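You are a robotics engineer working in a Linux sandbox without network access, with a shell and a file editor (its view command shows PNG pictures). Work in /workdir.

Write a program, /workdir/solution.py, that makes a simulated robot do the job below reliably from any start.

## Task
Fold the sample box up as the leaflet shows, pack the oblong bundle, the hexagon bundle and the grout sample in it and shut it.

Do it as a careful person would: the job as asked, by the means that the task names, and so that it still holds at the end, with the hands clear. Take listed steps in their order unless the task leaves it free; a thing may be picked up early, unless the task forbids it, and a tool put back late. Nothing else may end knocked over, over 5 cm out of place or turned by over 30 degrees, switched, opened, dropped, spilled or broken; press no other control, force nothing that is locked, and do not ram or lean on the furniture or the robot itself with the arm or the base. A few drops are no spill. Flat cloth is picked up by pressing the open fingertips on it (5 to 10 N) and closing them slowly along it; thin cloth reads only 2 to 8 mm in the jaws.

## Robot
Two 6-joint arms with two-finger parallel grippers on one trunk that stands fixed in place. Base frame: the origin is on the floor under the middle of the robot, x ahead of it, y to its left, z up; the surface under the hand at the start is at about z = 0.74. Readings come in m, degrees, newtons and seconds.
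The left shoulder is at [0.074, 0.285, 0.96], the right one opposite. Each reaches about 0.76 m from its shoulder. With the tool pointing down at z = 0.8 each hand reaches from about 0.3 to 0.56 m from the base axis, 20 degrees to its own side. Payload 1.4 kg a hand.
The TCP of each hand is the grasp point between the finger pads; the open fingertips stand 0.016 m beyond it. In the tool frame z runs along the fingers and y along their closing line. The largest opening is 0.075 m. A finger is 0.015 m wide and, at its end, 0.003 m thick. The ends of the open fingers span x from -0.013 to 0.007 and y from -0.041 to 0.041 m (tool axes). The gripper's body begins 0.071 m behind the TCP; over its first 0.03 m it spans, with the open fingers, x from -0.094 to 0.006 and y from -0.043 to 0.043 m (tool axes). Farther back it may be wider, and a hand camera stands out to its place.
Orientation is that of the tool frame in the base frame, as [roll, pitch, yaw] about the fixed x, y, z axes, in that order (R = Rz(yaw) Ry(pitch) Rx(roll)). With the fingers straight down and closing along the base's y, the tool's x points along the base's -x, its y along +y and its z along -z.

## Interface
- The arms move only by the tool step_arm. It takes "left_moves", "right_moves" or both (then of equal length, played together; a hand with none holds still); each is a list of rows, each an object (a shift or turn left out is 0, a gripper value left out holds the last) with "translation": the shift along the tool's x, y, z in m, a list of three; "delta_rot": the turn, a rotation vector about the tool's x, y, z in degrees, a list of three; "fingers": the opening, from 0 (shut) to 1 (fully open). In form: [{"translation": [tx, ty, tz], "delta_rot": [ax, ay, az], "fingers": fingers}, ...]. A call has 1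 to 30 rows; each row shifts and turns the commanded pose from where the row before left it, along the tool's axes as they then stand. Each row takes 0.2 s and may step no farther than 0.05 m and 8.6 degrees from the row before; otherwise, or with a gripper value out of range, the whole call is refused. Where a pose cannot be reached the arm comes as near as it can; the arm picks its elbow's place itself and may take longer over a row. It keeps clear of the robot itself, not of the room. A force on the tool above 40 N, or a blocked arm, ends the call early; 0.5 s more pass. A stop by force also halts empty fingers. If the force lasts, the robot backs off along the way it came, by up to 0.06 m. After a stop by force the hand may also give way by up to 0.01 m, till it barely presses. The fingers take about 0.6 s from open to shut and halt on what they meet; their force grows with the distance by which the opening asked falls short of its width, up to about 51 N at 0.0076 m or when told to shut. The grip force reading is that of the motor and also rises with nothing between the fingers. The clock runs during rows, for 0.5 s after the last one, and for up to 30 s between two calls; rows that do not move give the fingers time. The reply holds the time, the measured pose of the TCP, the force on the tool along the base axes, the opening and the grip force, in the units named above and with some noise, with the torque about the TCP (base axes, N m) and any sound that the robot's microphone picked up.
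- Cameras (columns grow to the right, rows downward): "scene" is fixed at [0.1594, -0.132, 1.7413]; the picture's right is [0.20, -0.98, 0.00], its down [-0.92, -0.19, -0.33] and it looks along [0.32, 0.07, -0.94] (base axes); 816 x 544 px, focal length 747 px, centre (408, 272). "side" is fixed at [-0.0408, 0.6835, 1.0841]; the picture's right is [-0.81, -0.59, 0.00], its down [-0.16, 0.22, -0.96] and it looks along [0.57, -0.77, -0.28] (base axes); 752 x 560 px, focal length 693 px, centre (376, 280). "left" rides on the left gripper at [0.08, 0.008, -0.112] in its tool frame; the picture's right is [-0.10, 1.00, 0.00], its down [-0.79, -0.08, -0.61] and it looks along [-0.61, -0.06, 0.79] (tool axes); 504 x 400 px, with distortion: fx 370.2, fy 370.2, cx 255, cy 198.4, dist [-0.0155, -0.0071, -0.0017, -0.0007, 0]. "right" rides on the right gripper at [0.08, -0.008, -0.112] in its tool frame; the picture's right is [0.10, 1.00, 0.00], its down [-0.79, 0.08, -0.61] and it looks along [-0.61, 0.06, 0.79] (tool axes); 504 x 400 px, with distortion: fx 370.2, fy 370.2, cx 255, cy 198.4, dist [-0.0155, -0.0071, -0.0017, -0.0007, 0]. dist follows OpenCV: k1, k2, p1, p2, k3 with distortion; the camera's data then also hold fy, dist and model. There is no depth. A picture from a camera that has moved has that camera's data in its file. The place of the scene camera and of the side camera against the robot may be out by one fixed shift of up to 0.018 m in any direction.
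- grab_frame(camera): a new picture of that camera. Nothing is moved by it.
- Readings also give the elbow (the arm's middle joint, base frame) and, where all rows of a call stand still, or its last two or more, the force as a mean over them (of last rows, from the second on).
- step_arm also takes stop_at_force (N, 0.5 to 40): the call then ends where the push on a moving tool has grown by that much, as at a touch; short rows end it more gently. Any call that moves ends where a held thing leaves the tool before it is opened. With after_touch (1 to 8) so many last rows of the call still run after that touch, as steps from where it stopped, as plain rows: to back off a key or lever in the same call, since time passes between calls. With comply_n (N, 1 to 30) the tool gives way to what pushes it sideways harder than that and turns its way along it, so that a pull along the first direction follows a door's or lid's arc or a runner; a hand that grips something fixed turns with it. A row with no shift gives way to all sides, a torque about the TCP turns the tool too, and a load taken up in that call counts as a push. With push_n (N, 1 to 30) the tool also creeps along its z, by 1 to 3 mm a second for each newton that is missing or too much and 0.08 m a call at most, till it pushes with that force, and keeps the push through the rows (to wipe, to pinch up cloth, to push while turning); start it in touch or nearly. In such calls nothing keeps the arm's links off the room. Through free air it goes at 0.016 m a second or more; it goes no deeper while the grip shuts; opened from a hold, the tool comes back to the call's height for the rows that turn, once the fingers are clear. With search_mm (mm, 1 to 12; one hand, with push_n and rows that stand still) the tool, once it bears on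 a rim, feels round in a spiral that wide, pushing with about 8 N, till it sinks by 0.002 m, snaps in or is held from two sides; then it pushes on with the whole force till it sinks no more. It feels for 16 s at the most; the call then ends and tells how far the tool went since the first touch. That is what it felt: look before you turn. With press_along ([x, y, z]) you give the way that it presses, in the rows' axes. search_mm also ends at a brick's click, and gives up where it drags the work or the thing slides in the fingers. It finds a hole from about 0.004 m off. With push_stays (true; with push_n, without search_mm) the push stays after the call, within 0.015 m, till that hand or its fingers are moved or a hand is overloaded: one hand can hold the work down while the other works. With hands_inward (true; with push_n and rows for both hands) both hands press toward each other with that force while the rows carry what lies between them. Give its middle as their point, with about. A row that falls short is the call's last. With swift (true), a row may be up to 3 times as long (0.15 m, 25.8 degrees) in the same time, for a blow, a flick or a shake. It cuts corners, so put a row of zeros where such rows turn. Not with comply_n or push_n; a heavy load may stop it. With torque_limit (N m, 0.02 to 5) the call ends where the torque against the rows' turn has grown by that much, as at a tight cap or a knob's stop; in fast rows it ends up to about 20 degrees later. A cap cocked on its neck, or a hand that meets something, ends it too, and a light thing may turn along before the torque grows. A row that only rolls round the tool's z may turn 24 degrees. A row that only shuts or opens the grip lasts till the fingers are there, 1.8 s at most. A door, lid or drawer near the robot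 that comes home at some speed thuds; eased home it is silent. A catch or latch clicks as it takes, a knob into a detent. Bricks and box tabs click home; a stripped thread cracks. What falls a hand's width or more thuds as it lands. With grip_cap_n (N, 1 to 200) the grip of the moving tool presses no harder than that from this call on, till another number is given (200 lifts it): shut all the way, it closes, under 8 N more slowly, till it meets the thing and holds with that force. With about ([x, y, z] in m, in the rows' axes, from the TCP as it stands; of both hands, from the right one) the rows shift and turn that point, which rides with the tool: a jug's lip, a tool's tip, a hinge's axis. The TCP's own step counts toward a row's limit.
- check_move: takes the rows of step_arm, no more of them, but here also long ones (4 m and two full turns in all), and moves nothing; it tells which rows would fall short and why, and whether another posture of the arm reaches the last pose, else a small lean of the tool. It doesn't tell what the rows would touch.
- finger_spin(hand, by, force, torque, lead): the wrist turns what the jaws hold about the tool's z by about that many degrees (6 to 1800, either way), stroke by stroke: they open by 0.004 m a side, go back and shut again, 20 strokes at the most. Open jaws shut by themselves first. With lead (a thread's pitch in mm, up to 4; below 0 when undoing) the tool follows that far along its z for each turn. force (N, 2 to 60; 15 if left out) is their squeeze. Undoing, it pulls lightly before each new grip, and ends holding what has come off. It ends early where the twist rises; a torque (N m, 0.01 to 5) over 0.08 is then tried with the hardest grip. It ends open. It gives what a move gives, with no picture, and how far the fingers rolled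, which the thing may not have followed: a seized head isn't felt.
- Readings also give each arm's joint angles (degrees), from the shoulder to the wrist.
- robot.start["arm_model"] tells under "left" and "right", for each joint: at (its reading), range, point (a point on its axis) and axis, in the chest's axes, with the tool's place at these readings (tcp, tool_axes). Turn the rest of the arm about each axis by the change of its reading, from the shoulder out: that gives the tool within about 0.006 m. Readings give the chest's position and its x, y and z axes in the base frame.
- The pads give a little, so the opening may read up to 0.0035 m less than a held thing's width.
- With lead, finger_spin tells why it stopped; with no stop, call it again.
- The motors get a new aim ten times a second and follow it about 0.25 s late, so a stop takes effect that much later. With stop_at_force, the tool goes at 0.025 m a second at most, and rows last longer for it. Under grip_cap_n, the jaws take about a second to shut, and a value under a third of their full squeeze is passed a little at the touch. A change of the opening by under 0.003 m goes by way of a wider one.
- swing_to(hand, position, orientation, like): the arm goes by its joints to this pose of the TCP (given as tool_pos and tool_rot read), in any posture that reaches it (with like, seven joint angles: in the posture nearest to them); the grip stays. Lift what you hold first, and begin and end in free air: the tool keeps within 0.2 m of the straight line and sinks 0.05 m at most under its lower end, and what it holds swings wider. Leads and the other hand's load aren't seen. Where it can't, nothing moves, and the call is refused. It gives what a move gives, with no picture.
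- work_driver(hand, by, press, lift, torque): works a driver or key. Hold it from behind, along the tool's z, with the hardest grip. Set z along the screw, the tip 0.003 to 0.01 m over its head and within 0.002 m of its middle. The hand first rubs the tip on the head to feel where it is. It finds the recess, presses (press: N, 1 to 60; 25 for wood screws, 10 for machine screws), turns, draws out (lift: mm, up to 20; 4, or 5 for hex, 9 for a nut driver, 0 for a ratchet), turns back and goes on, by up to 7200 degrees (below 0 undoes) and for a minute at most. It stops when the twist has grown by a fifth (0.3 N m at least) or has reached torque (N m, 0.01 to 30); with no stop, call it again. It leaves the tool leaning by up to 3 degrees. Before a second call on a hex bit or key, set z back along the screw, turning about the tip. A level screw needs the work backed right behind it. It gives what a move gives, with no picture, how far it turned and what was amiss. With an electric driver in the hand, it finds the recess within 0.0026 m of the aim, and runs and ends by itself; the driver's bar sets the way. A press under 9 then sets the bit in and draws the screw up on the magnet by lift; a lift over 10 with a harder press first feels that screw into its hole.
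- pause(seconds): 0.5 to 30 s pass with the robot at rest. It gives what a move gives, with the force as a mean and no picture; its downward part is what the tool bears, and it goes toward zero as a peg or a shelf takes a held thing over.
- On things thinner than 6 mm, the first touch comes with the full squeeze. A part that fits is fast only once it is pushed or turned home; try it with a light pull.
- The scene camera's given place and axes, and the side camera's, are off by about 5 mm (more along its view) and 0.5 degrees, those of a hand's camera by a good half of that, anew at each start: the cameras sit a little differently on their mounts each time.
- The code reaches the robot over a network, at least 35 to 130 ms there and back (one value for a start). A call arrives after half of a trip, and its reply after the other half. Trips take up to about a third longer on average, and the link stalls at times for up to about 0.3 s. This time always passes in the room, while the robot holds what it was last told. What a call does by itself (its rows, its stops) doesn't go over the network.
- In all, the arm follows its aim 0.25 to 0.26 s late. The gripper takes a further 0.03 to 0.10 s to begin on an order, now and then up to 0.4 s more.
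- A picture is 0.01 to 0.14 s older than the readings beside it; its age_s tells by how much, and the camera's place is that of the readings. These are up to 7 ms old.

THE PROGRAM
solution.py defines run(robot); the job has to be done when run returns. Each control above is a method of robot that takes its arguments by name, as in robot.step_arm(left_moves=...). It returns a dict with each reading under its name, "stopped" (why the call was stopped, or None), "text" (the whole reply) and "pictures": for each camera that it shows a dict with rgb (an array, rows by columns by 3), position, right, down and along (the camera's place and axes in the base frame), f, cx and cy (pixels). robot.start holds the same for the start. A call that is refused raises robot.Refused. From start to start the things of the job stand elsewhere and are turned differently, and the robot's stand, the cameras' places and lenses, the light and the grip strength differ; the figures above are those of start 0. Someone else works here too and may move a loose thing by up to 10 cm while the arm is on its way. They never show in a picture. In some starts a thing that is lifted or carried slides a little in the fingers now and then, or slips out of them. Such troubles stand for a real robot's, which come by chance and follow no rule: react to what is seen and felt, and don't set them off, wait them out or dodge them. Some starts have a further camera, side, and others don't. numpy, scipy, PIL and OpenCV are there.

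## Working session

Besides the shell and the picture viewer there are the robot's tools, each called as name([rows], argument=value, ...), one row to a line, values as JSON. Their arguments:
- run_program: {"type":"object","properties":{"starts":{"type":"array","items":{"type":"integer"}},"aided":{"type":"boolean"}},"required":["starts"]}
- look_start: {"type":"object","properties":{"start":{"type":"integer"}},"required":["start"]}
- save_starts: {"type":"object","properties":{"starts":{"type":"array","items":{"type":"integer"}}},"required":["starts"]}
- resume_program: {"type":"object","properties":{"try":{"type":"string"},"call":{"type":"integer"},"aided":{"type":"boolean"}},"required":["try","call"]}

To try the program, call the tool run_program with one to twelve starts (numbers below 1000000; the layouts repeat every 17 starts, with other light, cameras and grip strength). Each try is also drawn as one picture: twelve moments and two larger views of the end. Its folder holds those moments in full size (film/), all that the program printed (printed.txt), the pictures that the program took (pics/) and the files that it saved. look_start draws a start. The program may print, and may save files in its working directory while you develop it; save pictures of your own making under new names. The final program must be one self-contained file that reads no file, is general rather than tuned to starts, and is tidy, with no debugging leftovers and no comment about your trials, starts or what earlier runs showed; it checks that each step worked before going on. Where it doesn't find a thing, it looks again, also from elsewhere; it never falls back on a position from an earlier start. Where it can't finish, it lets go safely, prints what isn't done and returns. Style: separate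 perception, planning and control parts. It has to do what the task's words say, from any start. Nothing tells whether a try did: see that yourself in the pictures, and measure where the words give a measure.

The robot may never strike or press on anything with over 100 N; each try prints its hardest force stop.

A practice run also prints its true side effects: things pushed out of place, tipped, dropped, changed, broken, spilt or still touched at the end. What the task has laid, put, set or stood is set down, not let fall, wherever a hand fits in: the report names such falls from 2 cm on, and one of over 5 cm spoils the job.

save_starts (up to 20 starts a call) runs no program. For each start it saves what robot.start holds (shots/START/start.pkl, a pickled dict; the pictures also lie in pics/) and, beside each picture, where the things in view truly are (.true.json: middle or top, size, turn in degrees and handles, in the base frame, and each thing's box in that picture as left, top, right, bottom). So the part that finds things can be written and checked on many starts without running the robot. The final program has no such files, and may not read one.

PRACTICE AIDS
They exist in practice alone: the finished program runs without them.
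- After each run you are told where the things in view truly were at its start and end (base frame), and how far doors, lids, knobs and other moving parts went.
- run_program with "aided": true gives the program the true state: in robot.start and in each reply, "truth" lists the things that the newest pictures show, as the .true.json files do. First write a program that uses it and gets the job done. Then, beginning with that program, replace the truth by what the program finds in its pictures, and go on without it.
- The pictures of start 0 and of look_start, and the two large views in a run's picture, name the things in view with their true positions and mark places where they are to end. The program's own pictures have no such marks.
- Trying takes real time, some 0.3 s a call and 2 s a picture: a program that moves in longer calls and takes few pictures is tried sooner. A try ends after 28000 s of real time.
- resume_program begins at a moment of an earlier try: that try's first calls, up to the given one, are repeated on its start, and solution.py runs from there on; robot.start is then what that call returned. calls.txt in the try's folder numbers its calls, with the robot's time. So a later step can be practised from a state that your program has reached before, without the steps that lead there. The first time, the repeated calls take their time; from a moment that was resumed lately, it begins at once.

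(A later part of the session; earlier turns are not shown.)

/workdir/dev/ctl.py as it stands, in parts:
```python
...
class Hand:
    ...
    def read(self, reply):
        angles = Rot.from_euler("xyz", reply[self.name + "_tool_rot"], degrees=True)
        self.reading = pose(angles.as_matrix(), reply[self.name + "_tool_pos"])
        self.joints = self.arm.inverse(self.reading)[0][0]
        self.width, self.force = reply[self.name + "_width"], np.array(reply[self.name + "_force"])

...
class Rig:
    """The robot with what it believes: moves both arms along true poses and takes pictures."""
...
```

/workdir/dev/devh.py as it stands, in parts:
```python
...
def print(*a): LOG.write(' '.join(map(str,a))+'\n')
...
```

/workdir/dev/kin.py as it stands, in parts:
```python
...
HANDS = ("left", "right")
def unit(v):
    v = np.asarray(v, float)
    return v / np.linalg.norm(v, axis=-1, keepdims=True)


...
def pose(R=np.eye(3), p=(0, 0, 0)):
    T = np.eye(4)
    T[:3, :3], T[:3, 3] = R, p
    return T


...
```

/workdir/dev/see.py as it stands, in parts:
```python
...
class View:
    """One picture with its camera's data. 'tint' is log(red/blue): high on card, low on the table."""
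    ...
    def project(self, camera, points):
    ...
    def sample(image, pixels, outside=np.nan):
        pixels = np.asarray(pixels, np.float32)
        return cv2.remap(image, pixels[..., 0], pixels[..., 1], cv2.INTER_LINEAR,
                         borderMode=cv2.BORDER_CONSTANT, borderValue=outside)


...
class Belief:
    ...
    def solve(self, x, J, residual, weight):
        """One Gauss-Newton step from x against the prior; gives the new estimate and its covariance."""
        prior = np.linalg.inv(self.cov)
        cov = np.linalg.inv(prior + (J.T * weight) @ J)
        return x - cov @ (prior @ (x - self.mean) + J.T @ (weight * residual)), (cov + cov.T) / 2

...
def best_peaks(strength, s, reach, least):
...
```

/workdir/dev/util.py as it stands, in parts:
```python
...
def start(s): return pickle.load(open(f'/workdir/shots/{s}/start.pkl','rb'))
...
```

View /workdir/start0/pics/000_scene.png

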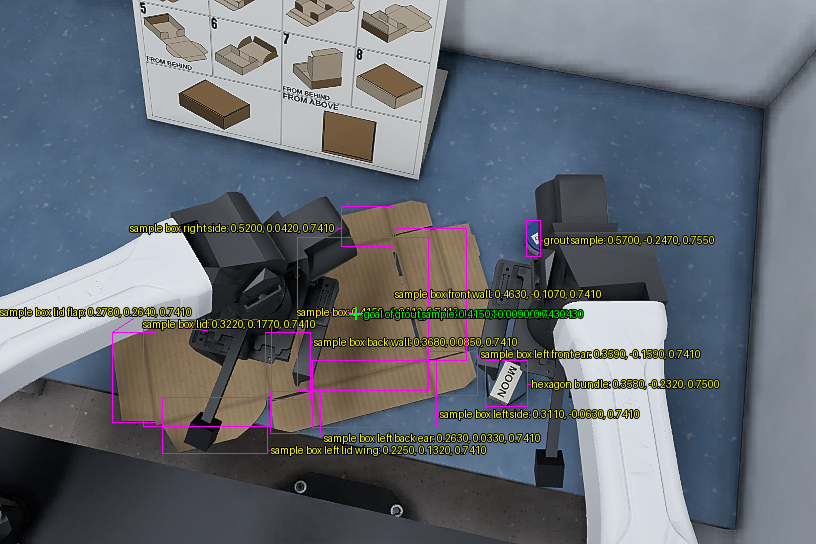

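View /workdir/start0/pics/000_side.png

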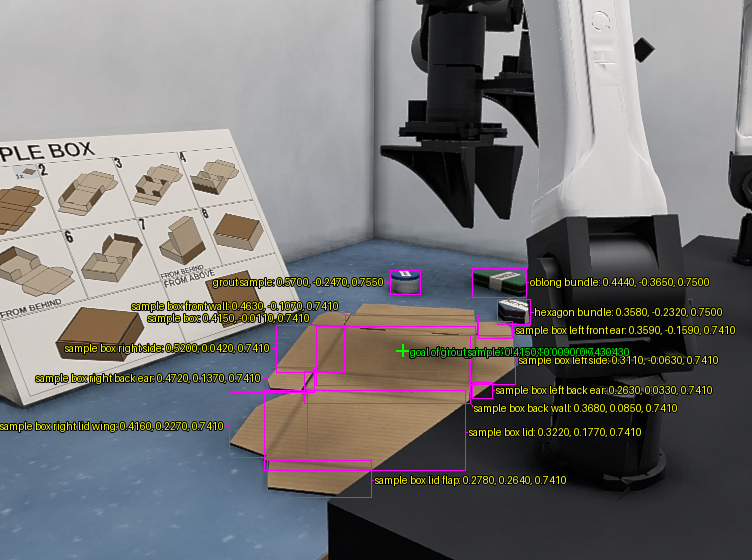

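```bash
cd /workdir; ls runs/005_start9 runs/006_start9 runs/006_start9/pics; cat runs/005_start9/log.txt; cat runs/004_start14/log.txt; cat dev/e4.py; cat dev/util.py dev/mont.py
```

```text
runs/005_start9:
calls.txt
film
film.png
log.txt
o000_left.jpg
o000_right.jpg
o002_left.jpg
o003_right.jpg
o005_left.jpg
o006_right.jpg
o008_left.jpg
o009_right.jpg
o012_left.jpg
o013_right.jpg
o017_left.jpg
o018_right.jpg
o020_right.jpg
o022_right.jpg
o024_right.jpg
o025_side.jpg
o027_right.jpg
o028_side.jpg
o030_right.jpg
o031_side.jpg
o033_right.jpg
o034_side.jpg
pics
printed.txt
solution.py
v000_left.pkl
v000_right.pkl
v002_left.pkl
v003_right.pkl
v005_left.pkl
v006_right.pkl
v008_left.pkl
v009_right.pkl
v012_left.pkl
v013_right.pkl
v017_left.pkl
v018_right.pkl
v020_right.pkl
v022_right.pkl
v024_right.pkl
v025_side.pkl
v027_right.pkl
v028_side.pkl
v030_right.pkl
v031_side.pkl
v033_right.pkl
v034_side.pkl

runs/006_start9:
calls.txt
film
film.png
log.txt
o000_left.jpg
o000_right.jpg
o002_right.jpg
o003_side.jpg
o004_left.jpg
o006_right.jpg
o007_side.jpg
o008_left.jpg
o010_right.jpg
o011_side.jpg
o012_left.jpg
o014_right.jpg
o015_side.jpg
o016_left.jpg
o018_right.jpg
o020_right.jpg
o022_right.jpg
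o025_right.jpg
o027_right.jpg
o030_right.jpg
o032_right.jpg
o035_right.jpg
o037_right.jpg
o040_right.jpg
o042_right.jpg
o045_right.jpg
o047_right.jpg
o050_right.jpg
o052_right.jpg
pics
printed.txt
solution.py
v000_left.pkl
v000_right.pkl
v002_right.pkl
v003_side.pkl
v004_left.pkl
v006_right.pkl
v007_side.pkl
v008_left.pkl
v010_right.pkl
v011_side.pkl
v012_left.pkl
v014_right.pkl
v015_side.pkl
v016_left.pkl
v018_right.pkl
v020_right.pkl
v022_right.pkl
v025_right.pkl
v027_right.pkl
v030_right.pkl
v032_right.pkl
v035_right.pkl
v037_right.pkl
v040_right.pkl
v042_right.pkl
v045_right.pkl
v047_right.pkl
v050_right.pkl
v052_right.pkl

runs/006_start9/pics:
000_left.json
000_left.png
000_right.json
000_right.png
000_scene.json
000_scene.png
000_side.json
000_side.png
003_right.json
003_right.png
004_side.json
004_side.png
005_left.json
005_left.png
008_right.json
008_right.png
009_side.json
009_side.png
010_left.json
010_left.png
012_right.json
012_right.png
013_side.json
013_side.png
014_left.json
014_left.png
017_right.json
017_right.png
018_side.json
018_side.png
019_left.json
019_left.png
021_right.json
021_right.png
024_right.json
024_right.png
027_right.json
027_right.png
030_right.json
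030_right.png
033_right.json
033_right.png
036_right.json
036_right.png
039_right.json
039_right.png
042_right.json
042_right.png
045_right.json
045_right.png
048_right.json
048_right.png
051_right.json
051_right.png
054_right.json
054_right.png
057_right.json
057_right.png
060_right.json
060_right.png
063_right.json
063_right.png
blank (np.float64(435.0), np.float64(5.551115123125783e-13), 9) 0.9508888113432673
True [435.    2.4   9.6]
0 LOOK left ok [434.1  -0.9   9.6] ([0.431, -0.001], 9.0, 0) 
0 LOOK right ok [432.7  -1.2   9.6] ([0.431, -0.001], 9.0, 0) 
1 t=7.2 cal l tip [-42.4 160.3 118.1] miss [ 2.4 -0.3  1.9] dq [-0.2  0.2 -0.7  0.4 -0.1 -0.1] F [-1.5  0.9  0.2] w 75.1
1 t=7.2 cal r tip [ -39.8 -100.6  117.7] miss [-0.2  0.6  2.3] dq [ 0.1  0.3 -1.   1.   0.1  0.1] F [-3.3 -1.2 -0.6] w 75.1
2 LOOK left ok [431.7  -0.6   9.6] ([0.431, -0.001], 9.0, 0) 
3 LOOK right ok [425.1  -3.9   9.3] ([0.431, -0.001], 9.0, 0) 
4 t=12.6 cal l tip [-42.2 200.7 119. ] miss [ 2.2 -0.7  1. ] dq [ 0.   0.2 -0.4  0.   0.  -0.2] F [ 2.5 -1.   0.8] w 75.1
4 t=12.6 cal r tip [ -40.8 -138.2  117.4] miss [ 0.8 -1.8  2.6] dq [-0.2 -0.2 -0.4  0.1 -0.  -0.2] F [1.1 0.7 0.4] w 75.1
5 LOOK left ok [428.1  -5.4   9.1] ([0.431, -0.001], 9.0, 0) 
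6 LOOK right ok [425.7  -6.2   8.9] ([0.431, -0.001], 9.0, 0) 
7 t=18.1 cal l tip [-41.4 149.2 118.8] miss [1.4 0.8 1.2] dq [-0.2 -0.3  0.3 -0.4  0.1 -0.1] F [-2.3  2.5  0.3] w 75.1
7 t=18.1 cal r tip [-39.5 -98.8 119.9] miss [-0.5 -1.2  0.1] dq [ 0.1 -0.3  0.  -0.   0.1 -0.1] F [3.9 0.9 0.3] w 75.1
8 LOOK left ok [425.6  -6.    8.9] ([0.431, -0.001], 9.0, 0) 
9 LOOK right ok [424.6  -6.7   8.8] ([0.431, -0.001], 9.0, 0) 
11 t=26.4 hover l tip [17.5 36.4 16.7] miss [ 2.5 -1.4  3.3] dq [-0.4  0.1 -1.   0.8 -0.6  1.1] F [-1.6  2.3  1.1] w 75.1
11 t=26.4 hover r tip [-113.7  -43.2   28. ] miss [-0.   3.2  1.7] dq [-0.1 -0.3 -0.3  0.3 -1.   0.1] F [-0.6 -0.5  1. ] w 75.1
12 LOOK left ok [424.5  -6.5   8.8] ([0.431, -0.001], 9.0, 0) 
13 LOOK right ok [423.5  -7.2   8.8] ([0.431, -0.001], 9.0, 0) 
16 t=31.5 settled l tip [21.7 35.6 19.1] miss [-0.5 -0.2  0.9] dq [ 0.3 -0.  -0.2  0.4  0.6  0.1] F [-1.   0.7  0.6] w 75.1
16 t=31.5 settled r tip [-111.7  -37.3   31. ] miss [-0.8 -2.5 -1.3] dq [ 0.   0.1  0.3 -0.1  0.4 -0.3] F [ 0.9  1.4 -1.1] w 75.1
17 LOOK left ok [423.4  -7.2   8.8] ([0.431, -0.001], 9.0, 0) 
18 LOOK right ok [423.1  -6.6   8.7] ([0.431, -0.001], 9.0, 0) 
19 t=35.2 down l tip [17.7 37.6  0.3] miss [ 2.3 -2.6  2.7] dq [ 0.2 -0.1 -0.5  0.   0.5 -0.1] F [-0.3 -0.7 15.8] w 75.0
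19 t=35.2 down r tip [-113.8  -37.2   15.9] miss [ 1.  -2.8 -6.1] dq [-0.2  1.2  0.1 -0.9  0.4 -0.5] F [-1.4 -0.6  7.5] w 75.0
20 LOOK right ok [423.   -6.6   8.7] ([0.431, -0.001], 9.0, 0) 
21 t=37.7 push l tip [18.1 37.7  0.1] miss [ 2.  -2.7  2.9] dq [ 0.2 -0.2 -0.4  0.   0.2 -0.1] F [ 0.2 -0.5 14.5] w 75.0
21 t=37.7 push r tip [-101.   -38.    17.5] miss [-5.3 -2.  -7.8] dq [ 0.1  1.2  0.1  0.1 -0.4  0.1] F [-7.  -0.   5.1] w 75.1
22 LOOK right ok [422.8  -6.8   8.6] ([0.432, 0.0], 10.0, 0) 
23 t=41.2 arc24 r tip [-77.3 -28.8  42.4] miss [-24.6 -11.2 -12. ] dq [ 0.8  0.4  1.6  3.  -1.1  0.8] F [-0.3  1.6 -0.5] w 75.1
24 LOOK right ok [423.   -6.5   8.6] ([0.432, 0.0], 10.0, 0) 
25 LOOK side ok [423.   -5.7   8.9] ([0.432, 0.0], 10.0, 0) 
26 t=44.9 arc50 r tip [-71.4 -32.9  52.3] miss [-16.7  -7.1  -3.5] dq [ 0.4 -0.1  0.2  3.8 -0.9  0.4] F [-1.5 -1.6 -1.3] w 75.1
27 LOOK right ok [423.   -5.6   8.9] ([0.432, 0.0], 10.0, 0) 
28 LOOK side ok [423.   -5.5   8.9] ([0.432, 0.0], 10.0, 0) 
29 t=48.2 off r tip [-121.2  -38.7   48.6] miss [ 2.4 -1.3  1.1] dq [-0.3 -0.2  0.1 -0.3  0.3 -0.1] F [ 2.   0.9 -0.8] w 75.1
30 LOOK right ok [423.3  -5.5   8.9] ([0.432, 0.0], 10.0, 0) 
31 LOOK side ok [423.3  -5.5   8.9] ([0.432, 0.0], 10.0, 0) 
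32 t=52.0 under r tip [-119.5  -41.7   11.7] miss [25.7  1.7  1. ] dq [-1.1  0.7 -0.3 -4.9  2.8 -1.6] F [-6.8 -0.7  6.9] w 75.1
33 LOOK right ok [423.5  -5.5   8.9] ([0.432, 0.0], 10.0, 0) 
34 LOOK side ok [423.5  -5.5   8.9] ([0.432, 0.0], 10.0, 0) 
1  l t=2.5 pos [0.3374 0.2798 0.9046] err mm [-5.3 -1.3 -1.1] rot [0.6 0.8 0.2] F [-3.1, -0.9, 0.0] w 0.0751
1  r t=2.5 pos [ 0.2864 -0.0206  0.911 ] err mm [-0.9  0.2  5.3] rot [ 0.2 -0.4  0.3] F [0.1, 0.3, 0.2] w 0.075
2 free l t=4.3 pos [0.4135 0.2929 0.8386] err mm [-5.7 -2.5  1.7] rot [-0.5  0.8  0.2] F [-3.6, -0.7, 0.0] w 0.0002
2 free r t=4.3 pos [ 0.3554 -0.0441  0.8726] err mm [-1.5  3.9  4.9] rot [ 0.8  0.  -0.1] F [0.5, 0.3, 0.7] w 0.0
3 free l t=5.7 pos [0.4118 0.2938 0.8411] err mm [-0.7  0.5  0.2] rot [-0.5 -0.7  0.6] F [-1.4, -0.6, -0.2] w 0.0002
3 free r t=5.7 pos [ 0.3377 -0.0472  0.8703] err mm [ 2.4 -0.8 -2.5] rot [-0.4 -0.3 -0.7] F [2.6, 1.5, 0.7] w 0.0
5 LOOK [0.319, 0.077, 0.741] -16.0 0 {}
6 free l t=7.2 pos [0.4296 0.2837 0.85  ] err mm [0.2 0.4 0.6] rot [-0.4 -0.4 -0.2] F [-3.5, -0.2, -0.3] w 0.0002
6 free r t=7.2 pos [ 0.33   -0.0546  0.8698] err mm [-1.  -2.2 -3.6] rot [-0.6  0.1 -0.5] F [-0.8, 0.0, -0.4] w 0.0
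7 free l t=9.0 pos [0.3671 0.2781 0.8644] err mm [5.2 0.6 1.6] rot [ 0.4 -1.8 -0.6] F [1.0, -0.6, 0.3] w 0.0002
7 free r t=9.0 pos [ 0.3304 -0.0572  0.8922] err mm [-0.2 -1.3  0. ] rot [ 0.1 -0.6 -0.3] F [-1.0, -1.2, -0.3] w 0.0
8 again l t=9.8 pos [0.367  0.2782 0.8643] err mm [5.1 0.7 1.5] rot [ 0.4 -1.7 -0.6] F [0.4, 0.1, 0.6] w 0.0002
8 again r t=9.8 pos [ 0.3304 -0.0572  0.8923] err mm [-0.2 -1.3  0.1] rot [ 0.1 -0.6 -0.3] F [-1.1, -0.7, -1.2] w 0.0
10 LOOK [0.319, 0.077, 0.741] -16.0 0 {}
11 free l t=11.1 pos [0.3646 0.2802 0.867 ] err mm [-1.3 -2.6 -1.1] rot [-0.4  0.7  0.2] F [2.7, 0.1, 0.9] w 0.0744
11 free r t=11.1 pos [ 0.3216 -0.0548  0.8956] err mm [4.9 1.8 3. ] rot [ 0.4 -1.4  0.6] F [0.5, 0.2, 0.5] w 0.0744
12 free l t=12.5 pos [0.3656 0.271  0.8672] err mm [-1.8  2.3 -3. ] rot [0.4 1.2 0.8] F [1.5, 1.7, 0.0] w 0.0744
12 free r t=12.5 pos [ 0.3106 -0.0446  0.8931] err mm [-0.5 -1.9  1.1] rot [ 0.6 -0.3  0.3] F [-1.0, -0.8, -1.1] w 0.0744
14 LOOK [0.319, 0.077, 0.741] -16.0 0 {}
15 free l t=14.8 pos [0.4416 0.2179 0.8943] err mm [0.7 0.4 2.4] rot [-0.5 -0.5  0.8] F [0.0, 0.4, 0.0] w 0.0744
15 free r t=14.8 pos [ 0.3392 -0.0604  0.8614] err mm [-0.8 -0.2  4.2] rot [0.4 0.2 0.6] F [0.0, -1.5, 0.2] w 0.0744
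16 free l t=15.8 pos [0.4179 0.2381 0.8783] err mm [-0.4 -0.4 -2.4] rot [ 0.5  0.5 -0.3] F [2.8, -0.4, 0.6] w 0.0744
16 free r t=15.8 pos [ 0.348  -0.0546  0.8633] err mm [-1.  -2.5 -3.8] rot [-1.   0.5  0.4] F [-0.4, 0.0, -0.3] w 0.0744
17 again l t=16.6 pos [0.4177 0.2382 0.8782] err mm [-0.6 -0.3 -2.5] rot [ 0.6  0.6 -0.3] F [2.1, -1.9, 0.2] w 0.0744
17 again r t=16.6 pos [ 0.348  -0.0546  0.8635] err mm [-1.  -2.5 -3.6] rot [-0.9  0.5  0.4] F [1.2, 0.6, -0.5] w 0.0744
19 LOOK [0.319, 0.077, 0.741] -16.0 0 {}
20 free l t=18.1 pos [0.4315 0.2322 0.8726] err mm [-0.2 -1.6  2. ] rot [-0.6 -0.3 -0.5] F [-0.4, -0.7, 0.2] w 0.0
20 free r t=18.1 pos [ 0.3459 -0.058   0.8604] err mm [ 0.1 -1.  -3. ] rot [-0.8  0.7 -0.4] F [0.8, 0.6, 0.3] w 0.0002
21 free l t=19.5 pos [0.4273 0.2863 0.8758] err mm [-1.5 -0.1 -7.8] rot [0.5 1.  0.1] F [1.2, 0.5, -1.3] w 0.0
21 free r t=19.5 pos [ 0.274  -0.0402  0.846 ] err mm [ 0.6  1.1 -2.2] rot [-0.   1.  -0.5] F [1.5, 0.7, -0.9] w 0.0002
23 LOOK [0.319, 0.077, 0.741] -16.0 0 {}
24 free l t=21.0 pos [0.4354 0.2812 0.8826] err mm [-5.3  0.7 -2.5] rot [ 0.6  1.2 -0.8] F [2.9, 0.1, 0.7] w 0.0
24 free r t=21.0 pos [ 0.2959 -0.0403  0.8435] err mm [-0.2 -0.7  0.1] rot [ 0.2 -0.6  0.5] F [0.1, 1.1, -0.2] w 0.0002
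25 free l t=22.0 pos [0.4315 0.284  0.871 ] err mm [-1.7  1.8 -3. ] rot [-0.1  1.3  0.7] F [4.2, 0.1, 0.4] w 0.0
25 free r t=22.0 pos [ 0.3211 -0.044   0.846 ] err mm [0.2 0.1 0.7] rot [-0.  -0.8 -0.1] F [-2.6, -1.8, -0.5] w 0.0002
26 again l t=22.8 pos [0.4314 0.2839 0.8709] err mm [-1.8  1.7 -3.1] rot [-0.1  1.4  0.7] F [1.2, 0.3, 0.0] w 0.0
26 again r t=22.8 pos [ 0.3214 -0.044   0.8461] err mm [0.5 0.1 0.8] rot [-0.  -0.8 -0.2] F [-1.7, -1.5, 0.4] w 0.0002
28 LOOK [0.319, 0.077, 0.741] -16.0 0 {}
29 free l t=25.9 pos [0.3675 0.2587 0.843 ] err mm [-2.3 -2.7 -1.2] rot [-0.5  0.8 -0.9] F [1.8, -0.5, -0.6] w 0.0751
29 free r t=25.9 pos [ 0.3425 -0.024   0.8686] err mm [-1.  -1.1  1.8] rot [ 0.7  0.3 -0.5] F [-2.1, -1.7, -0.5] w 0.0749
30 free l t=27.3 pos [0.3747 0.277  0.8564] err mm [-0.6  0.5 -0.2] rot [ 0.3 -0.5  0.4] F [-1.9, -0.8, 0.0] w 0.0751
30 free r t=27.3 pos [ 0.333  -0.0268  0.8502] err mm [-0.6 -1.4 -4.2] rot [-1.3  0.2  0.5] F [2.5, 1.1, 0.1] w 0.0749
32 LOOK [0.319, 0.077, 0.741] -16.0 0 {}
33 free l t=28.8 pos [0.3934 0.2684 0.853 ] err mm [-0.6  0.6  0.5] rot [-0.5 -0.7  0.9] F [-1.8, 0.0, -0.6] w 0.0751
33 free r t=28.8 pos [ 0.3472 -0.0408  0.8584] err mm [ 0.4 -1.7 -7.4] rot [-0.9  0.4  0.2] F [0.1, 0.0, -1.2] w 0.0749
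34 free l t=30.3 pos [0.3999 0.2862 0.8288] err mm [-0.4 -0.6  1. ] rot [ 0.4 -0.6  0.4] F [-2.1, -0.1, -0.6] w 0.0751
34 free r t=30.3 pos [ 0.2741 -0.0444  0.8687] err mm [ 0.3 -0.8 -0.3] rot [-0.1  0.9  0.3] F [2.2, 2.1, -0.5] w 0.0749
35 again l t=31.1 pos [0.3999 0.2862 0.8288] err mm [-0.4 -0.6  1. ] rot [ 0.4 -0.6  0.4] F [-1.3, -0.9, 0.3] w 0.0751
35 again r t=31.1 pos [ 0.2739 -0.0444  0.8687] err mm [ 0.1 -0.8 -0.3] rot [-0.1  0.9  0.3] F [1.2, 1.3, 0.6] w 0.0749
37 LOOK [0.319, 0.077, 0.741] -16.0 0 {}
38 free l t=32.9 pos [0.4179 0.283  0.8431] err mm [-0.4  0.8  1.9] rot [ 0.5 -0.7  0.2] F [-2.5, 0.0, 0.0] w 0.0
38 free r t=32.9 pos [ 0.2798 -0.0286  0.8709] err mm [ 1.5 -2.7  2. ] rot [ 0.4 -0.9 -0.3] F [-1.8, -0.6, 0.1] w 0.0002
39 free l t=34.1 pos [0.3963 0.2732 0.85  ] err mm [-1.3  0.8 -2.9] rot [-0.4  0.8 -0.2] F [2.8, 0.7, 0.4] w 0.0
39 free r t=34.1 pos [ 0.2803 -0.0237  0.8614] err mm [-1.  -0.2  1.9] rot [ 0.8 -0.3  0.6] F [-0.4, -0.5, -0.4] w 0.0002
41 LOOK [0.319, 0.077, 0.741] -16.0 0 {}
42 free l t=36.8 pos [0.3484 0.2517 0.8377] err mm [-2.1  1.1 -3.6] rot [ 0.3  0.9 -0.7] F [1.7, -0.2, 0.1] w 0.0
42 free r t=36.8 pos [ 0.389  -0.029   0.8809] err mm [-0.5 -1.7  1.7] rot [-0.  -0.9  0.5] F [-2.7, -0.9, 0.3] w 0.0002
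43 free l t=38.2 pos [0.353  0.2549 0.8395] err mm [-1.2  0.3  0.7] rot [-0.5 -0.2  0.8] F [0.5, 1.3, -1.2] w 0.0
43 free r t=38.2 pos [ 0.3619 -0.0371  0.8795] err mm [ 0.9 -1.  -1.5] rot [0.3 0.9 0.3] F [1.4, -0.4, -0.1] w 0.0002
44 again l t=39.1 pos [0.3529 0.2548 0.8394] err mm [-1.3  0.2  0.6] rot [-0.5 -0.1  0.8] F [-1.6, 0.2, 0.7] w 0.0
44 again r t=39.1 pos [ 0.3619 -0.0371  0.8795] err mm [ 0.9 -1.  -1.5] rot [0.3 0.9 0.3] F [2.1, -0.2, -0.5] w 0.0002
46 LOOK [0.319, 0.077, 0.741] -16.0 0 {}
47 free l t=40.8 pos [0.3705 0.2626 0.8397] err mm [0.4 1.1 1. ] rot [-0.5 -0.7  0.9] F [-2.7, 0.1, 0.2] w 0.0747
47 free r t=40.8 pos [ 0.3428 -0.0348  0.8737] err mm [ 1.6 -1.4 -2. ] rot [0.2 0.9 0.1] F [2.0, 0.6, -0.6] w 0.0747
48 free l t=42.4 pos [0.4312 0.2219 0.8259] err mm [-2.3  2.7 -5.2] rot [0.4 1.3 0.9] F [-0.5, 0.8, -0.5] w 0.0747
48 free r t=42.4 pos [ 0.2848 -0.0286  0.8504] err mm [ 0.3 -1.1 -3. ] rot [0.  1.1 0.2] F [1.9, 0.0, 0.4] w 0.0747
50 LOOK [0.319, 0.077, 0.741] -16.0 0 {}
51 free l t=44.3 pos [0.4424 0.2304 0.8338] err mm [-0.8 -0.5  1.6] rot [ 0.2 -0.4  0.3] F [-2.1, 0.7, 0.1] w 0.0747
51 free r t=44.3 pos [ 0.2989 -0.033   0.8459] err mm [-4.1 -3.8  0.4] rot [-0.8  0.4 -0.3] F [-2.8, -0.8, 1.2] w 0.0747
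52 free l t=45.8 pos [0.4409 0.2391 0.8361] err mm [ 0.3 -2.4  1.8] rot [-0.4 -0.7 -0.6] F [-2.4, 0.3, -0.6] w 0.0747
52 free r t=45.8 pos [ 0.3175 -0.0216  0.8506] err mm [-1.  -1.5  2.6] rot [ 0.9 -0.3  0.3] F [-1.9, -1.8, -0.2] w 0.0747
53 again l t=46.6 pos [0.441  0.239  0.8361] err mm [ 0.4 -2.5  1.8] rot [-0.4 -0.7 -0.6] F [-2.4, -0.1, -0.1] w 0.0747
53 again r t=46.6 pos [ 0.3176 -0.0215  0.8506] err mm [-0.9 -1.4  2.6] rot [ 0.9 -0.3  0.3] F [-0.9, -0.9, 0.4] w 0.0747
55 LOOK [0.319, 0.077, 0.741] -16.0 0 {}
56  l t=50.0 pos [0.3128 0.1538 0.8517] err mm [ 4.4  0.4 -0.7] rot [ 0.2 -0.5  0.8] F [1.4, -0.1, -1.2] w 0.0
56  r t=50.0 pos [ 0.454  -0.0054  0.8783] err mm [1.1 1.9 2.8] rot [ 0.2 -0.8 -0.2] F [-0.2, 0.6, 0.4] w 0.0
57  l t=51.4 pos [0.3095 0.1556 0.7754] err mm [1.1 2.2 3. ] rot [ 0.3 -0.2  0.7] F [0.2, 0.6, 1.0] w 0.0
57  r t=51.4 pos [ 0.4553 -0.0058  0.7846] err mm [2.4 1.5 9.1] rot [ 0.3 -0.9 -0.2] F [-0.5, 0.1, 0.2] w 0.0
58  l t=53.4 pos [0.31   0.1548 0.7542] err mm [ 1.6  1.4 13.8] rot [ 0.2 -0.3  0.6] F [-3.5, 5.1, 19.8] w 0.0
58  r t=53.4 pos [ 0.4546 -0.0062  0.7579] err mm [1.7 1.1 9.4] rot [ 0.1 -0.7 -0.1] F [-0.8, -0.4, 1.5] w 0.0
59 u0.14 r t=54.9 pos [ 0.4523 -0.004   0.7588] err mm [13.8 -0.8  6.3] rot [ 0.9 -2.  -0.1] F [4.2, -0.7, 3.0] w 0.0
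60 LOOK [0.319, 0.077, 0.741] -16.0 0 {}
61 u0.13 r t=56.3 pos [ 0.4504 -0.0032  0.7592] err mm [21.5 -2.8  6.7] rot [ 1.2 -3.2 -0.7] F [5.0, -0.1, 1.5] w 0.0
62 LOOK [0.319, 0.077, 0.741] -16.0 0 {}
63 u0.12 r t=57.7 pos [ 0.4464 -0.0017  0.7592] err mm [27.1 -4.   6.7] rot [ 0.9 -4.1 -1.2] F [5.2, -0.3, 1.5] w 0.0
64 LOOK [0.319, 0.077, 0.741] -16.0 0 {}
65 u0.11 r t=59.1 pos [ 0.4452 -0.0014  0.7596] err mm [35.5 -6.5  7.1] rot [ 0.4 -6.  -1.9] F [6.4, -1.1, 2.0] w 0.0
66 LOOK [0.319, 0.077, 0.741] -16.0 0 {}
67 z0.005 r t=60.5 pos [ 0.4446 -0.0019  0.76  ] err mm [34.9 -7.  -0.5] rot [ 0.2 -5.9 -1.9] F [6.4, -1.5, -1.4] w 0.0
68 LOOK [0.319, 0.077, 0.741] -16.0 0 {}
69 z0.012 r t=61.9 pos [ 0.4426 -0.0039  0.7637] err mm [32.9 -9.  -3.8] rot [-0.2 -5.6 -1.9] F [6.6, -1.2, -1.9] w 0.0
70 LOOK [0.318, 0.076, 0.741] -16.0 0 {'right side': 3.8}
71 z0.02 r t=63.2 pos [ 0.4376 -0.0085  0.766 ] err mm [ 27.9 -13.6  -9.5] rot [-1.7 -4.7 -2. ] F [6.6, -2.5, -2.0] w 0.0
72 LOOK [0.315, 0.075, 0.741] -18.0 0 {'right side': 6.3}
73 z0.03 r t=64.9 pos [0.4139 0.0004 0.7772] err mm [ 4.2 -4.7 -8.3] rot [-0.9 -0.8  0.3] F [0.2, -0.6, -0.1] w 0.0
74 LOOK [0.313, 0.073, 0.741] -19.0 0 {'left back ear': 0.8}
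75  r t=65.9 pos [ 0.4102 -0.002   0.7783] err mm [ -0.9  -6.7 -11.8] rot [-1.3  0.2  0.2] F [1.8, 1.7, -2.3] w 0.0
77 LOOK [0.313, 0.073, 0.741] -19.0 0 {'left back ear': 0.8}
78  r t=67.9 pos [ 0.4263 -0.0024  0.7714] err mm [-1.7 -2.2  2.3] rot [-0.5 -0.2 -0.2] F [-3.3, -2.3, -0.3] w 0.0
79 LOOK [0.313, 0.073, 0.741] -19.0 0 {'left back ear': 0.8}
80  r t=70.5 pos [0.3977 0.005  0.7894] err mm [-0.9 -3.3 -5.4] rot [-0.5  0.7  0.3] F [3.4, 1.3, -0.5] w 0.0
82 LOOK [0.313, 0.073, 0.741] -19.0 0 {'left back ear': 0.8}
83  r t=72.9 pos [ 0.426  -0.0025  0.7729] err mm [-2.  -2.3  3.8] rot [-0.5 -0.2 -0.2] F [-2.1, -0.9, 0.2] w 0.0
84 LOOK [0.314, 0.073, 0.741] -19.0 0 {'left back ear': 0.8}
85  r t=76.2 pos [0.3831 0.0083 0.7889] err mm [-2.1 -3.8 -5.9] rot [-0.4  0.8  0.4] F [2.1, 2.4, 0.0] w 0.0
87 LOOK [0.314, 0.073, 0.741] -19.0 0 {'left back ear': 0.8}
88  r t=78.6 pos [0.421  0.0018 0.7845] err mm [-0.4  0.1  3.3] rot [ 0.1 -0.8 -0.2] F [-4.7, -2.2, 1.3] w 0.0
89 LOOK [0.314, 0.073, 0.741] -19.0 0 {'left back ear': 0.8}
90  r t=81.9 pos [0.3706 0.0137 0.7844] err mm [-2.1 -2.  -5.7] rot [-0.2  1.   0.4] F [2.2, 0.8, 0.2] w 0.0
92 LOOK [0.314, 0.073, 0.741] -19.0 0 {'left back ear': 0.8}
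93  r t=84.2 pos [0.4107 0.0055 0.7939] err mm [-0.4  0.8  3.8] rot [ 0.3 -0.7 -0.2] F [-2.6, -0.9, 1.2] w 0.0
94 LOOK [0.314, 0.073, 0.741] -19.0 0 {'left back ear': 0.8}
95  r t=87.5 pos [0.3607 0.0162 0.7778] err mm [-1.7 -2.4 -3.4] rot [-0.   0.9  0.5] F [1.7, 1.1, -0.7] w 0.0
97 LOOK [0.314, 0.072, 0.741] -19.0 0 {'left back ear': 0.8}
98  r t=90.0 pos [0.3979 0.0089 0.7985] err mm [-0.7  0.6  3.7] rot [ 0.6 -0.8 -0.1] F [-2.9, -1.4, -0.9] w 0.0
99 LOOK [0.314, 0.072, 0.741] -19.0 0 {'left back ear': 0.8}
100  r t=91.5 pos [ 0.4486 -0.0073  0.8588] err mm [ 0.5 -1.4  3.3] rot [-0.  -0.8 -0.2] F [-5.2, -2.4, -0.4] w 0.0
102 LOOK [0.314, 0.072, 0.741] -19.0 0 {'left back ear': 0.8}
103 LOOK [0.315, 0.072, 0.741] -19.0 0 {'left back ear': 0.8}
def run(robot):
    rig=begin(robot);b=rig.belief
    # the right camera looks at the left gripper
    def lookat(eye,target,roll):
        M=b.mounts['right'];z=unit(np.array(target)-eye);best=None
        for r in range(0,360,10):
            C=pose(aim(z,X)@turn(Z,r)@turn(X,-12),eye);T=C@inv(M);m=rig.hands['right'].arm.inverse(T)[1][0]
            if apply(T,[0,0,0])[2]>0.8 and (best is None or m>best[0]): best=(m,T)
        print(best[0]);return best[1]
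    P=np.array([0.36,0.06,0.82])
    for xh,f in ((-X,0),(-X,1),(Y,1),(turn(Z,-45)@-X,1)):
        Lp=pose(aim(-Z,xh),P);tgt=P+[0,0,0.03]
        rig.move(left=Step(Lp,fingers=f),right=lookat(tgt+[0.0,-0.24,0.06],tgt,0));status(rig)
        look(rig,'right','side','left')
    # the table's height under single fingers, at several leans
    rig.move(left=pose(aim(-Z,-X),[0.33,0.25,0.92]),right=tipat(rig,[-0.05,-0.1,0.12],-Z,-X));look(rig,'right')
    for along,xh,f in ((-Z,-X,0),(lean(180,25),-X,0),(lean(0,15),-X,0),(lean(-90,25),-X,0),(lean(-90,25),-X,1),(lean(-90,45),-X,1),(lean(-90,10),-X,1)):
        R_=aim(along,xh);tip=np.array([0,-0.0375*f*np.sign(R_[2,1]),0.016])
        T=lambda z:tipat(rig,[-0.05,-0.11,z],along,xh,tip)
        rig.move(right=Step(T(0.03),fingers=f));look(rig,'right')
        rig.move(0.04,right=[T(0.005),Step(T(0.003),[0,0,-6],tip)]);look(rig,'right');status(rig,'touch','right')
        print('   lowest',1000*apply(inv(b.box())@rig.tool('right'),tip),b.get('right mount'))
        rig.move(right=T(0.03))
import json,pickle,numpy as np,cv2
from PIL import Image
def start(s): return pickle.load(open(f'/workdir/shots/{s}/start.pkl','rb'))
def truth(s):
    T={}
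    for c in ['scene','left','right','side']:
        try:
            for t in json.load(open(f'/workdir/shots/{s}/pics/000_{c}.true.json'))['things']: T[t['name']]=t
        except Exception as e: pass
    return T
def proj(p,P):
    P=np.asarray(P,float)-np.array(p['position'])
    x=P@np.array(p['right']);y=P@np.array(p['down']);z=P@np.array(p['along'])
    x=x/z;y=y/z
    if 'dist' in p:
        k1,k2,p1,p2,k3=p['dist'];r=x*x+y*y;g=1+k1*r+k2*r*r+k3*r**3
        x,y=x*g+2*p1*x*y+p2*(r+2*x*x),y*g+p1*(r+2*y*y)+2*p2*x*y
    return np.stack([p['f']*x+p['cx'],p.get('fy',p['f'])*y+p['cy']],-1)
def ortho(p,c,yaw,ext,res=0.0005,z=0.743):
    u=np.arange(ext[0],ext[1],res);v=np.arange(ext[3],ext[2],-res)
    U,V=np.meshgrid(u,v);a=np.radians(yaw)
    P=np.stack([c[0]+U*np.cos(a)-V*np.sin(a),c[1]+U*np.sin(a)+V*np.cos(a),np.full(U.shape,z)],-1)
    q=proj(p,P).astype(np.float32)
    return cv2.remap(p['rgb'],q[...,0],q[...,1],cv2.INTER_CUBIC)
import sys,glob
from PIL import Image,ImageDraw
# mont.py run cols width name...
run=glob.glob(f'/workdir/runs/{int(sys.argv[1]):03d}_*')[0];cols=int(sys.argv[2]);w=int(sys.argv[3])
fs=[]
for n in sys.argv[4:]: fs+=sorted(glob.glob(f'{run}/pics/{n}*.png')+glob.glob(f'{run}/{n}*.png')+glob.glob(f'{run}/{n}*.jpg'))
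h=int(w*.78);M=Image.new('RGB',(cols*w,-(-len(fs)//cols)*h))
for i,f in enumerate(fs):
    im=Image.open(f).convert('RGB');k=min(w/im.width,h/im.height);im=im.resize((int(im.width*k),int(im.height*k)),Image.LANCZOS);ImageDraw.Draw(im).text((3,3),f.split('/')[-1],fill=(255,255,0));M.paste(im,(i%cols*w,i//cols*h))
M.save('/tmp/m.png')
```

```bash
cd /workdir; cat > /tmp/z.py <<'E'
import sys;sys.path.insert(0,'dev')
from util import *
rows=[]
for h in ('left','right'):
  for s in (1,4):
    im=start(s)['pictures'][h]['rgb'][110:270,60:440]
    im=(255*(im/255.)**0.6).astype(np.uint8)
    rows.append(cv2.resize(im,None,fx=2.4,fy=2.4,interpolation=cv2.INTER_CUBIC))
Image.fromarray(np.vstack([np.hstack(rows[:2]),np.hstack(rows[2:])])).save('/tmp/m.png')
E
python3 /tmp/z.py
```

```text
(no output)
```

View /tmp/m.png

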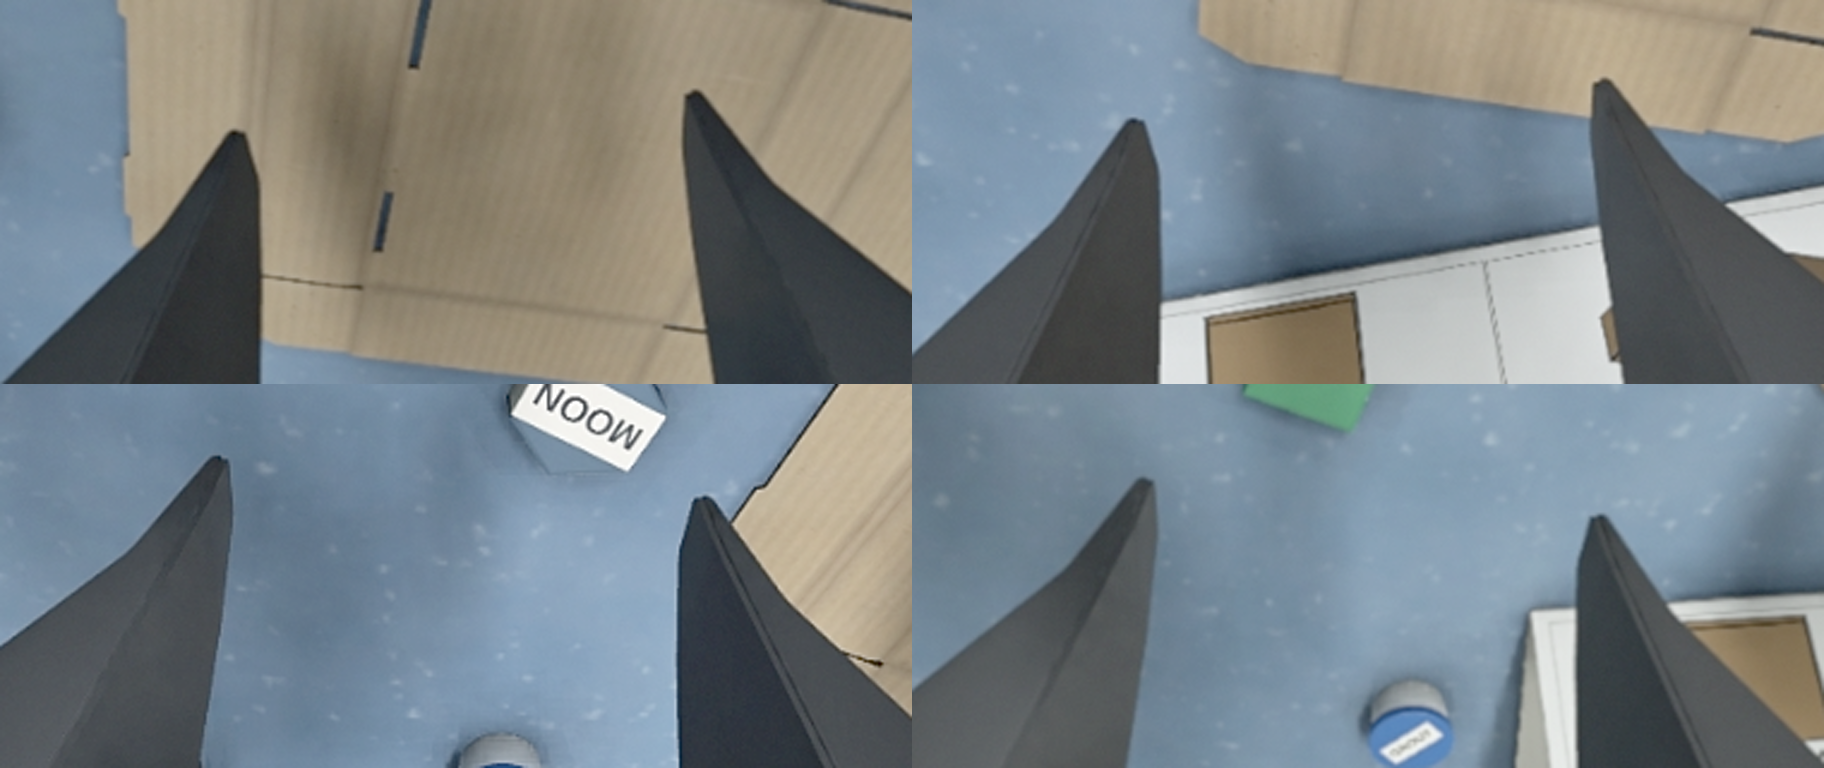

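```bash
cd /workdir; cat > dev/fing.py <<'E'
import sys;sys.path.insert(0,'dev')
from util import *
for f in('kin','model','see','ctl'): exec(open(f'dev/{f}.py').read())
from scipy.optimize import least_squares
np.set_printoptions(precision=2,suppress=True,linewidth=200)
class R_:pass
data=[]
for s in range(17):
    r=R_();r.start=start(s);rig=Rig(r)
    for h in HANDS: data.append((View(h,r.start['pictures'][h]),rig.belief.mounts[h],rig.hands[h].width,h,s))
# chain: Q2,Q1,Q0,P0,P1,P2 (x, y beyond inner face, z) mm
G0=np.array([[5,20,-45],[5,7,-15],[5,2.5,16],[5,0,16],[-6,0,14],[-45,0,-12.]])
def cam(M,m): return pose(cv2.Rodrigues(np.radians(m[3:]))[0]@M[:3,:3],M[:3,3]+m[:3]/1000)
def pts(G,w,s): return (G/1000+[0,w/2,0])*[1,s,1]
def px(d,G,m,s): return d[0].project(cam(d[1],m),pts(G,0.075,s))[0]
def detect(d,G,m,reach):
    out=[]
    for s in(-1,1):
        p=px(d,G,m,s)
        for k in range(5):
            a,b=p[k],p[k+1];L=np.linalg.norm(b-a);n=max(1,int(L/3));t=(np.arange(n)+.5)/n
            q=a+(b-a)*t[:,None];nn=unit(b-a)[::-1]*[1,-1]*(-s)
            ss=np.arange(-reach-2,reach+2.01,.5);v=d[0].sample(np.exp(d[0].light)**1.5,q[:,None]+nn*ss[:,None])
            v=np.nan_to_num(v);g=(v[:,2:]-v[:,:-2])/(v[:,2:]+v[:,:-2]+400)*(v[:,2:]+v[:,:-2]+400)/(v.max(1,keepdims=True)+200)
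            o,f=best_peaks(g,ss[1:-1],np.full(n,float(reach)),0.08)
            out+=[(s,k,*(qq+nn*oo)) for qq,oo,ff in zip(q,o,f) if ff]
    return np.array(out)
def res(d,G,m,E):
    P={s:px(d,G,m,s) for s in(-1,1)};r=np.zeros(len(E))
    for s in(-1,1):
        i=E[:,0]==s;k=E[i,1].astype(int);a,b=P[s][k],P[s][k+1];t=unit(b-a);q=E[i,2:]-a
        r[i]=q[:,0]*t[:,1]-q[:,1]*t[:,0]
    return r
sig=np.array([2.5,2.5,2.5,.3,.3,.3])
# init from the corner pixels of left/start1
d=data[2];obs={-1:[(60,268),(125.8,208),(155.4,165),(161.3,164.6),(167.9,185.8),(168.8,268)],1:[(440,246),(382.5,186.7),(351,148),(345.5,149.5),(344,170),(356,268)]}
m0=np.zeros(6)
G=least_squares(lambda g:np.r_[np.concatenate([(px(d,g.reshape(6,3),m0,s)-obs[s]).ravel() for s in(-1,1)]),100*g.reshape(6,3)[3:,1],0.1*(g-G0.ravel())],G0.ravel()).x.reshape(6,3);print(G)
ms=np.zeros((34,6))
for i,d in enumerate(data):
    best=None
    for dy in(-4,0,4):
      for dx in(-4,0,4):
        m=np.array([dx,dy,0,0,0,0.])
        for reach in(10,5,2.5):
            E=detect(d,G,m,reach)
            if len(E)<10:break
            m=least_squares(lambda m:np.r_[res(d,G,m,E),m/sig],m,loss='cauchy',f_scale=reach/3,max_nfev=6).x
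        sc=(np.abs(res(d,G,m,E))<1.5).sum() if len(E) else 0
        if best is None or sc>best[0]:best=(sc,m)
    ms[i]=best[1]
for it in range(4):
    Es=[detect(d,G,m,3) for d,m in zip(data,ms)];Gp=G.copy()
    def F(z):
        g=z[:18].reshape(6,3);M=z[18:].reshape(34,6)
        return np.concatenate([res(d,g,m,E)/0.5 for d,m,E in zip(data,M,Es)]+[(M/sig).ravel(),100*g[3:,1],0.05*(g-Gp).ravel(),3*(g[[0,5],2]-Gp[[0,5],2])])
    n=sum(map(len,Es));S=np.zeros((n+204+3+18+2,222));S[:,:18]=1;o=0
    for i,E in enumerate(Es):S[o:o+len(E),18+6*i:24+6*i]=1;o+=len(E)
    S[n:n+204,18:]=np.eye(204)
    z=np.r_[G.ravel(),ms.ravel()]
    from scipy.optimize._numdiff import approx_derivative
    for k in range(3):
        r=F(z);J=approx_derivative(F,z,'2-point',sparsity=S,abs_step=1e-3).toarray();w=np.ones(len(r));w[:n]=1/(1+(r[:n]/1.5)**2)
        z=z-np.linalg.solve((J.T*w)@J,J.T@(w*r))
    G=z[:18].reshape(6,3);ms=z[18:].reshape(34,6);print(G,np.median(np.abs(F(z)[:n]))*.5,n)
print(ms);print(ms.std(0),ms[::2].mean(0),ms[1::2].mean(0))
E
time python3 dev/fing.py
```

```text
[[ 18.92   5.96 -53.89]
 [  5.78   5.39 -14.66]
 [  6.29   0.34  10.45]
 [  2.32  -0.    16.54]
 [ -8.28  -0.    17.  ]
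 [-32.3    0.   -11.97]]
[[  9.25  21.39 -53.89]
 [  7.63   6.68 -14.25]
 [  6.62   2.37  14.45]
 [  5.56   0.    14.64]
 [ -5.76  -0.01  14.88]
 [-26.26   0.   -11.97]] 0.11019679613896116 5746
[[  8.95  21.7  -53.89]
 [  7.37   6.81 -13.77]
 [  6.69   2.34  14.31]
 [  5.41   0.    14.84]
 [ -5.89  -0.    14.65]
 [-26.51   0.   -11.96]] 0.09719379278619833 6726
[[  9.    21.64 -53.89]
 [  7.37   6.8  -13.75]
 [  6.7    2.34  14.32]
 [  5.41   0.    14.84]
 [ -5.94  -0.    14.62]
 [-26.46   0.   -11.96]] 0.09469913610997965 6750
[[  9.03  21.61 -53.89]
 [  7.39   6.79 -13.77]
 [  6.69   2.34  14.32]
 [  5.39   0.    14.85]
 [ -5.95  -0.01  14.61]
 [-26.45   0.   -11.95]] 0.09568008043399345 6754
[[ 1.34 -2.46  0.8  -0.22  0.26  0.06]
 [-2.32  3.14 -0.05 -0.16  0.16  0.05]
 [ 3.6   0.07 -3.49 -0.24  0.11  0.07]
 [-1.96  1.65  1.37 -0.02  0.07  0.17]
 [-1.48 -3.1   2.28 -0.09  0.36 -0.  ]
 [-2.59  2.    6.35  0.22 -0.    0.1 ]
 [ 2.    0.25  1.69  0.06  0.02 -0.1 ]
 [-1.25  1.23 -1.89 -0.1  -0.31  0.03]
 [ 0.82  1.2  -1.41 -0.17 -0.32 -0.08]
 [ 5.1   1.33 -4.7   0.01  0.15  0.12]
 [-1.46 -0.07  1.68 -0.07 -0.05  0.11]
 [-2.31  0.16 -0.19  0.36  0.06  0.12]
 [ 0.17  0.    2.79 -0.24 -0.21 -0.03]
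 [-2.68  0.4  -0.33  0.2  -0.15 -0.17]
 [ 1.83 -0.82  2.19  0.26 -0.02 -0.03]
 [ 2.84  2.05 -6.52 -0.11  0.1   0.01]
 [ 2.3  -1.34 -2.42 -0.17  0.07  0.01]
 [-2.74 -2.78  1.31  0.29  0.22 -0.01]
 [-2.76  0.59  3.27 -0.23 -0.09  0.  ]
 [ 2.11 -1.28 -2.54  0.09 -0.03  0.14]
 [-2.35 -0.8   1.69 -0.01 -0.06  0.19]
 [-0.39  1.28 -0.38  0.28 -0.01 -0.06]
 [-0.85 -3.46  1.68  0.    0.04 -0.06]
 [ 2.13 -2.49 -1.25  0.27  0.19  0.31]
 [-1.65  1.34 -1.6  -0.14 -0.12  0.17]
 [ 4.74  2.47 -8.31 -0.14 -0.04 -0.02]
 [-0.59 -0.21 -0.7   0.01  0.43 -0.28]
 [-0.28  0.69  3.29  0.19  0.15 -0.03]
 [-0.96  2.96  3.34 -0.33 -0.36 -0.1 ]
 [ 1.66  0.19 -2.21 -0.04 -0.01 -0.14]
 [-0.46 -0.8  -1.96 -0.13 -0.18  0.14]
 [ 1.07  0.64  0.22  0.06 -0.22 -0.01]
 [ 2.15 -0.24 -1.82 -0.32 -0.22 -0.03]
 [-4.76  0.13  7.49  0.15  0.01  0.12]]
[2.33 1.64 3.18 0.19 0.18 0.12] [ 0.1  -0.4   0.47 -0.12 -0.02  0.  ] [-0.1   0.64 -0.49  0.09  0.02  0.04]
real	0m46.133s
user	0m46.817s
sys	0m0.656s
```

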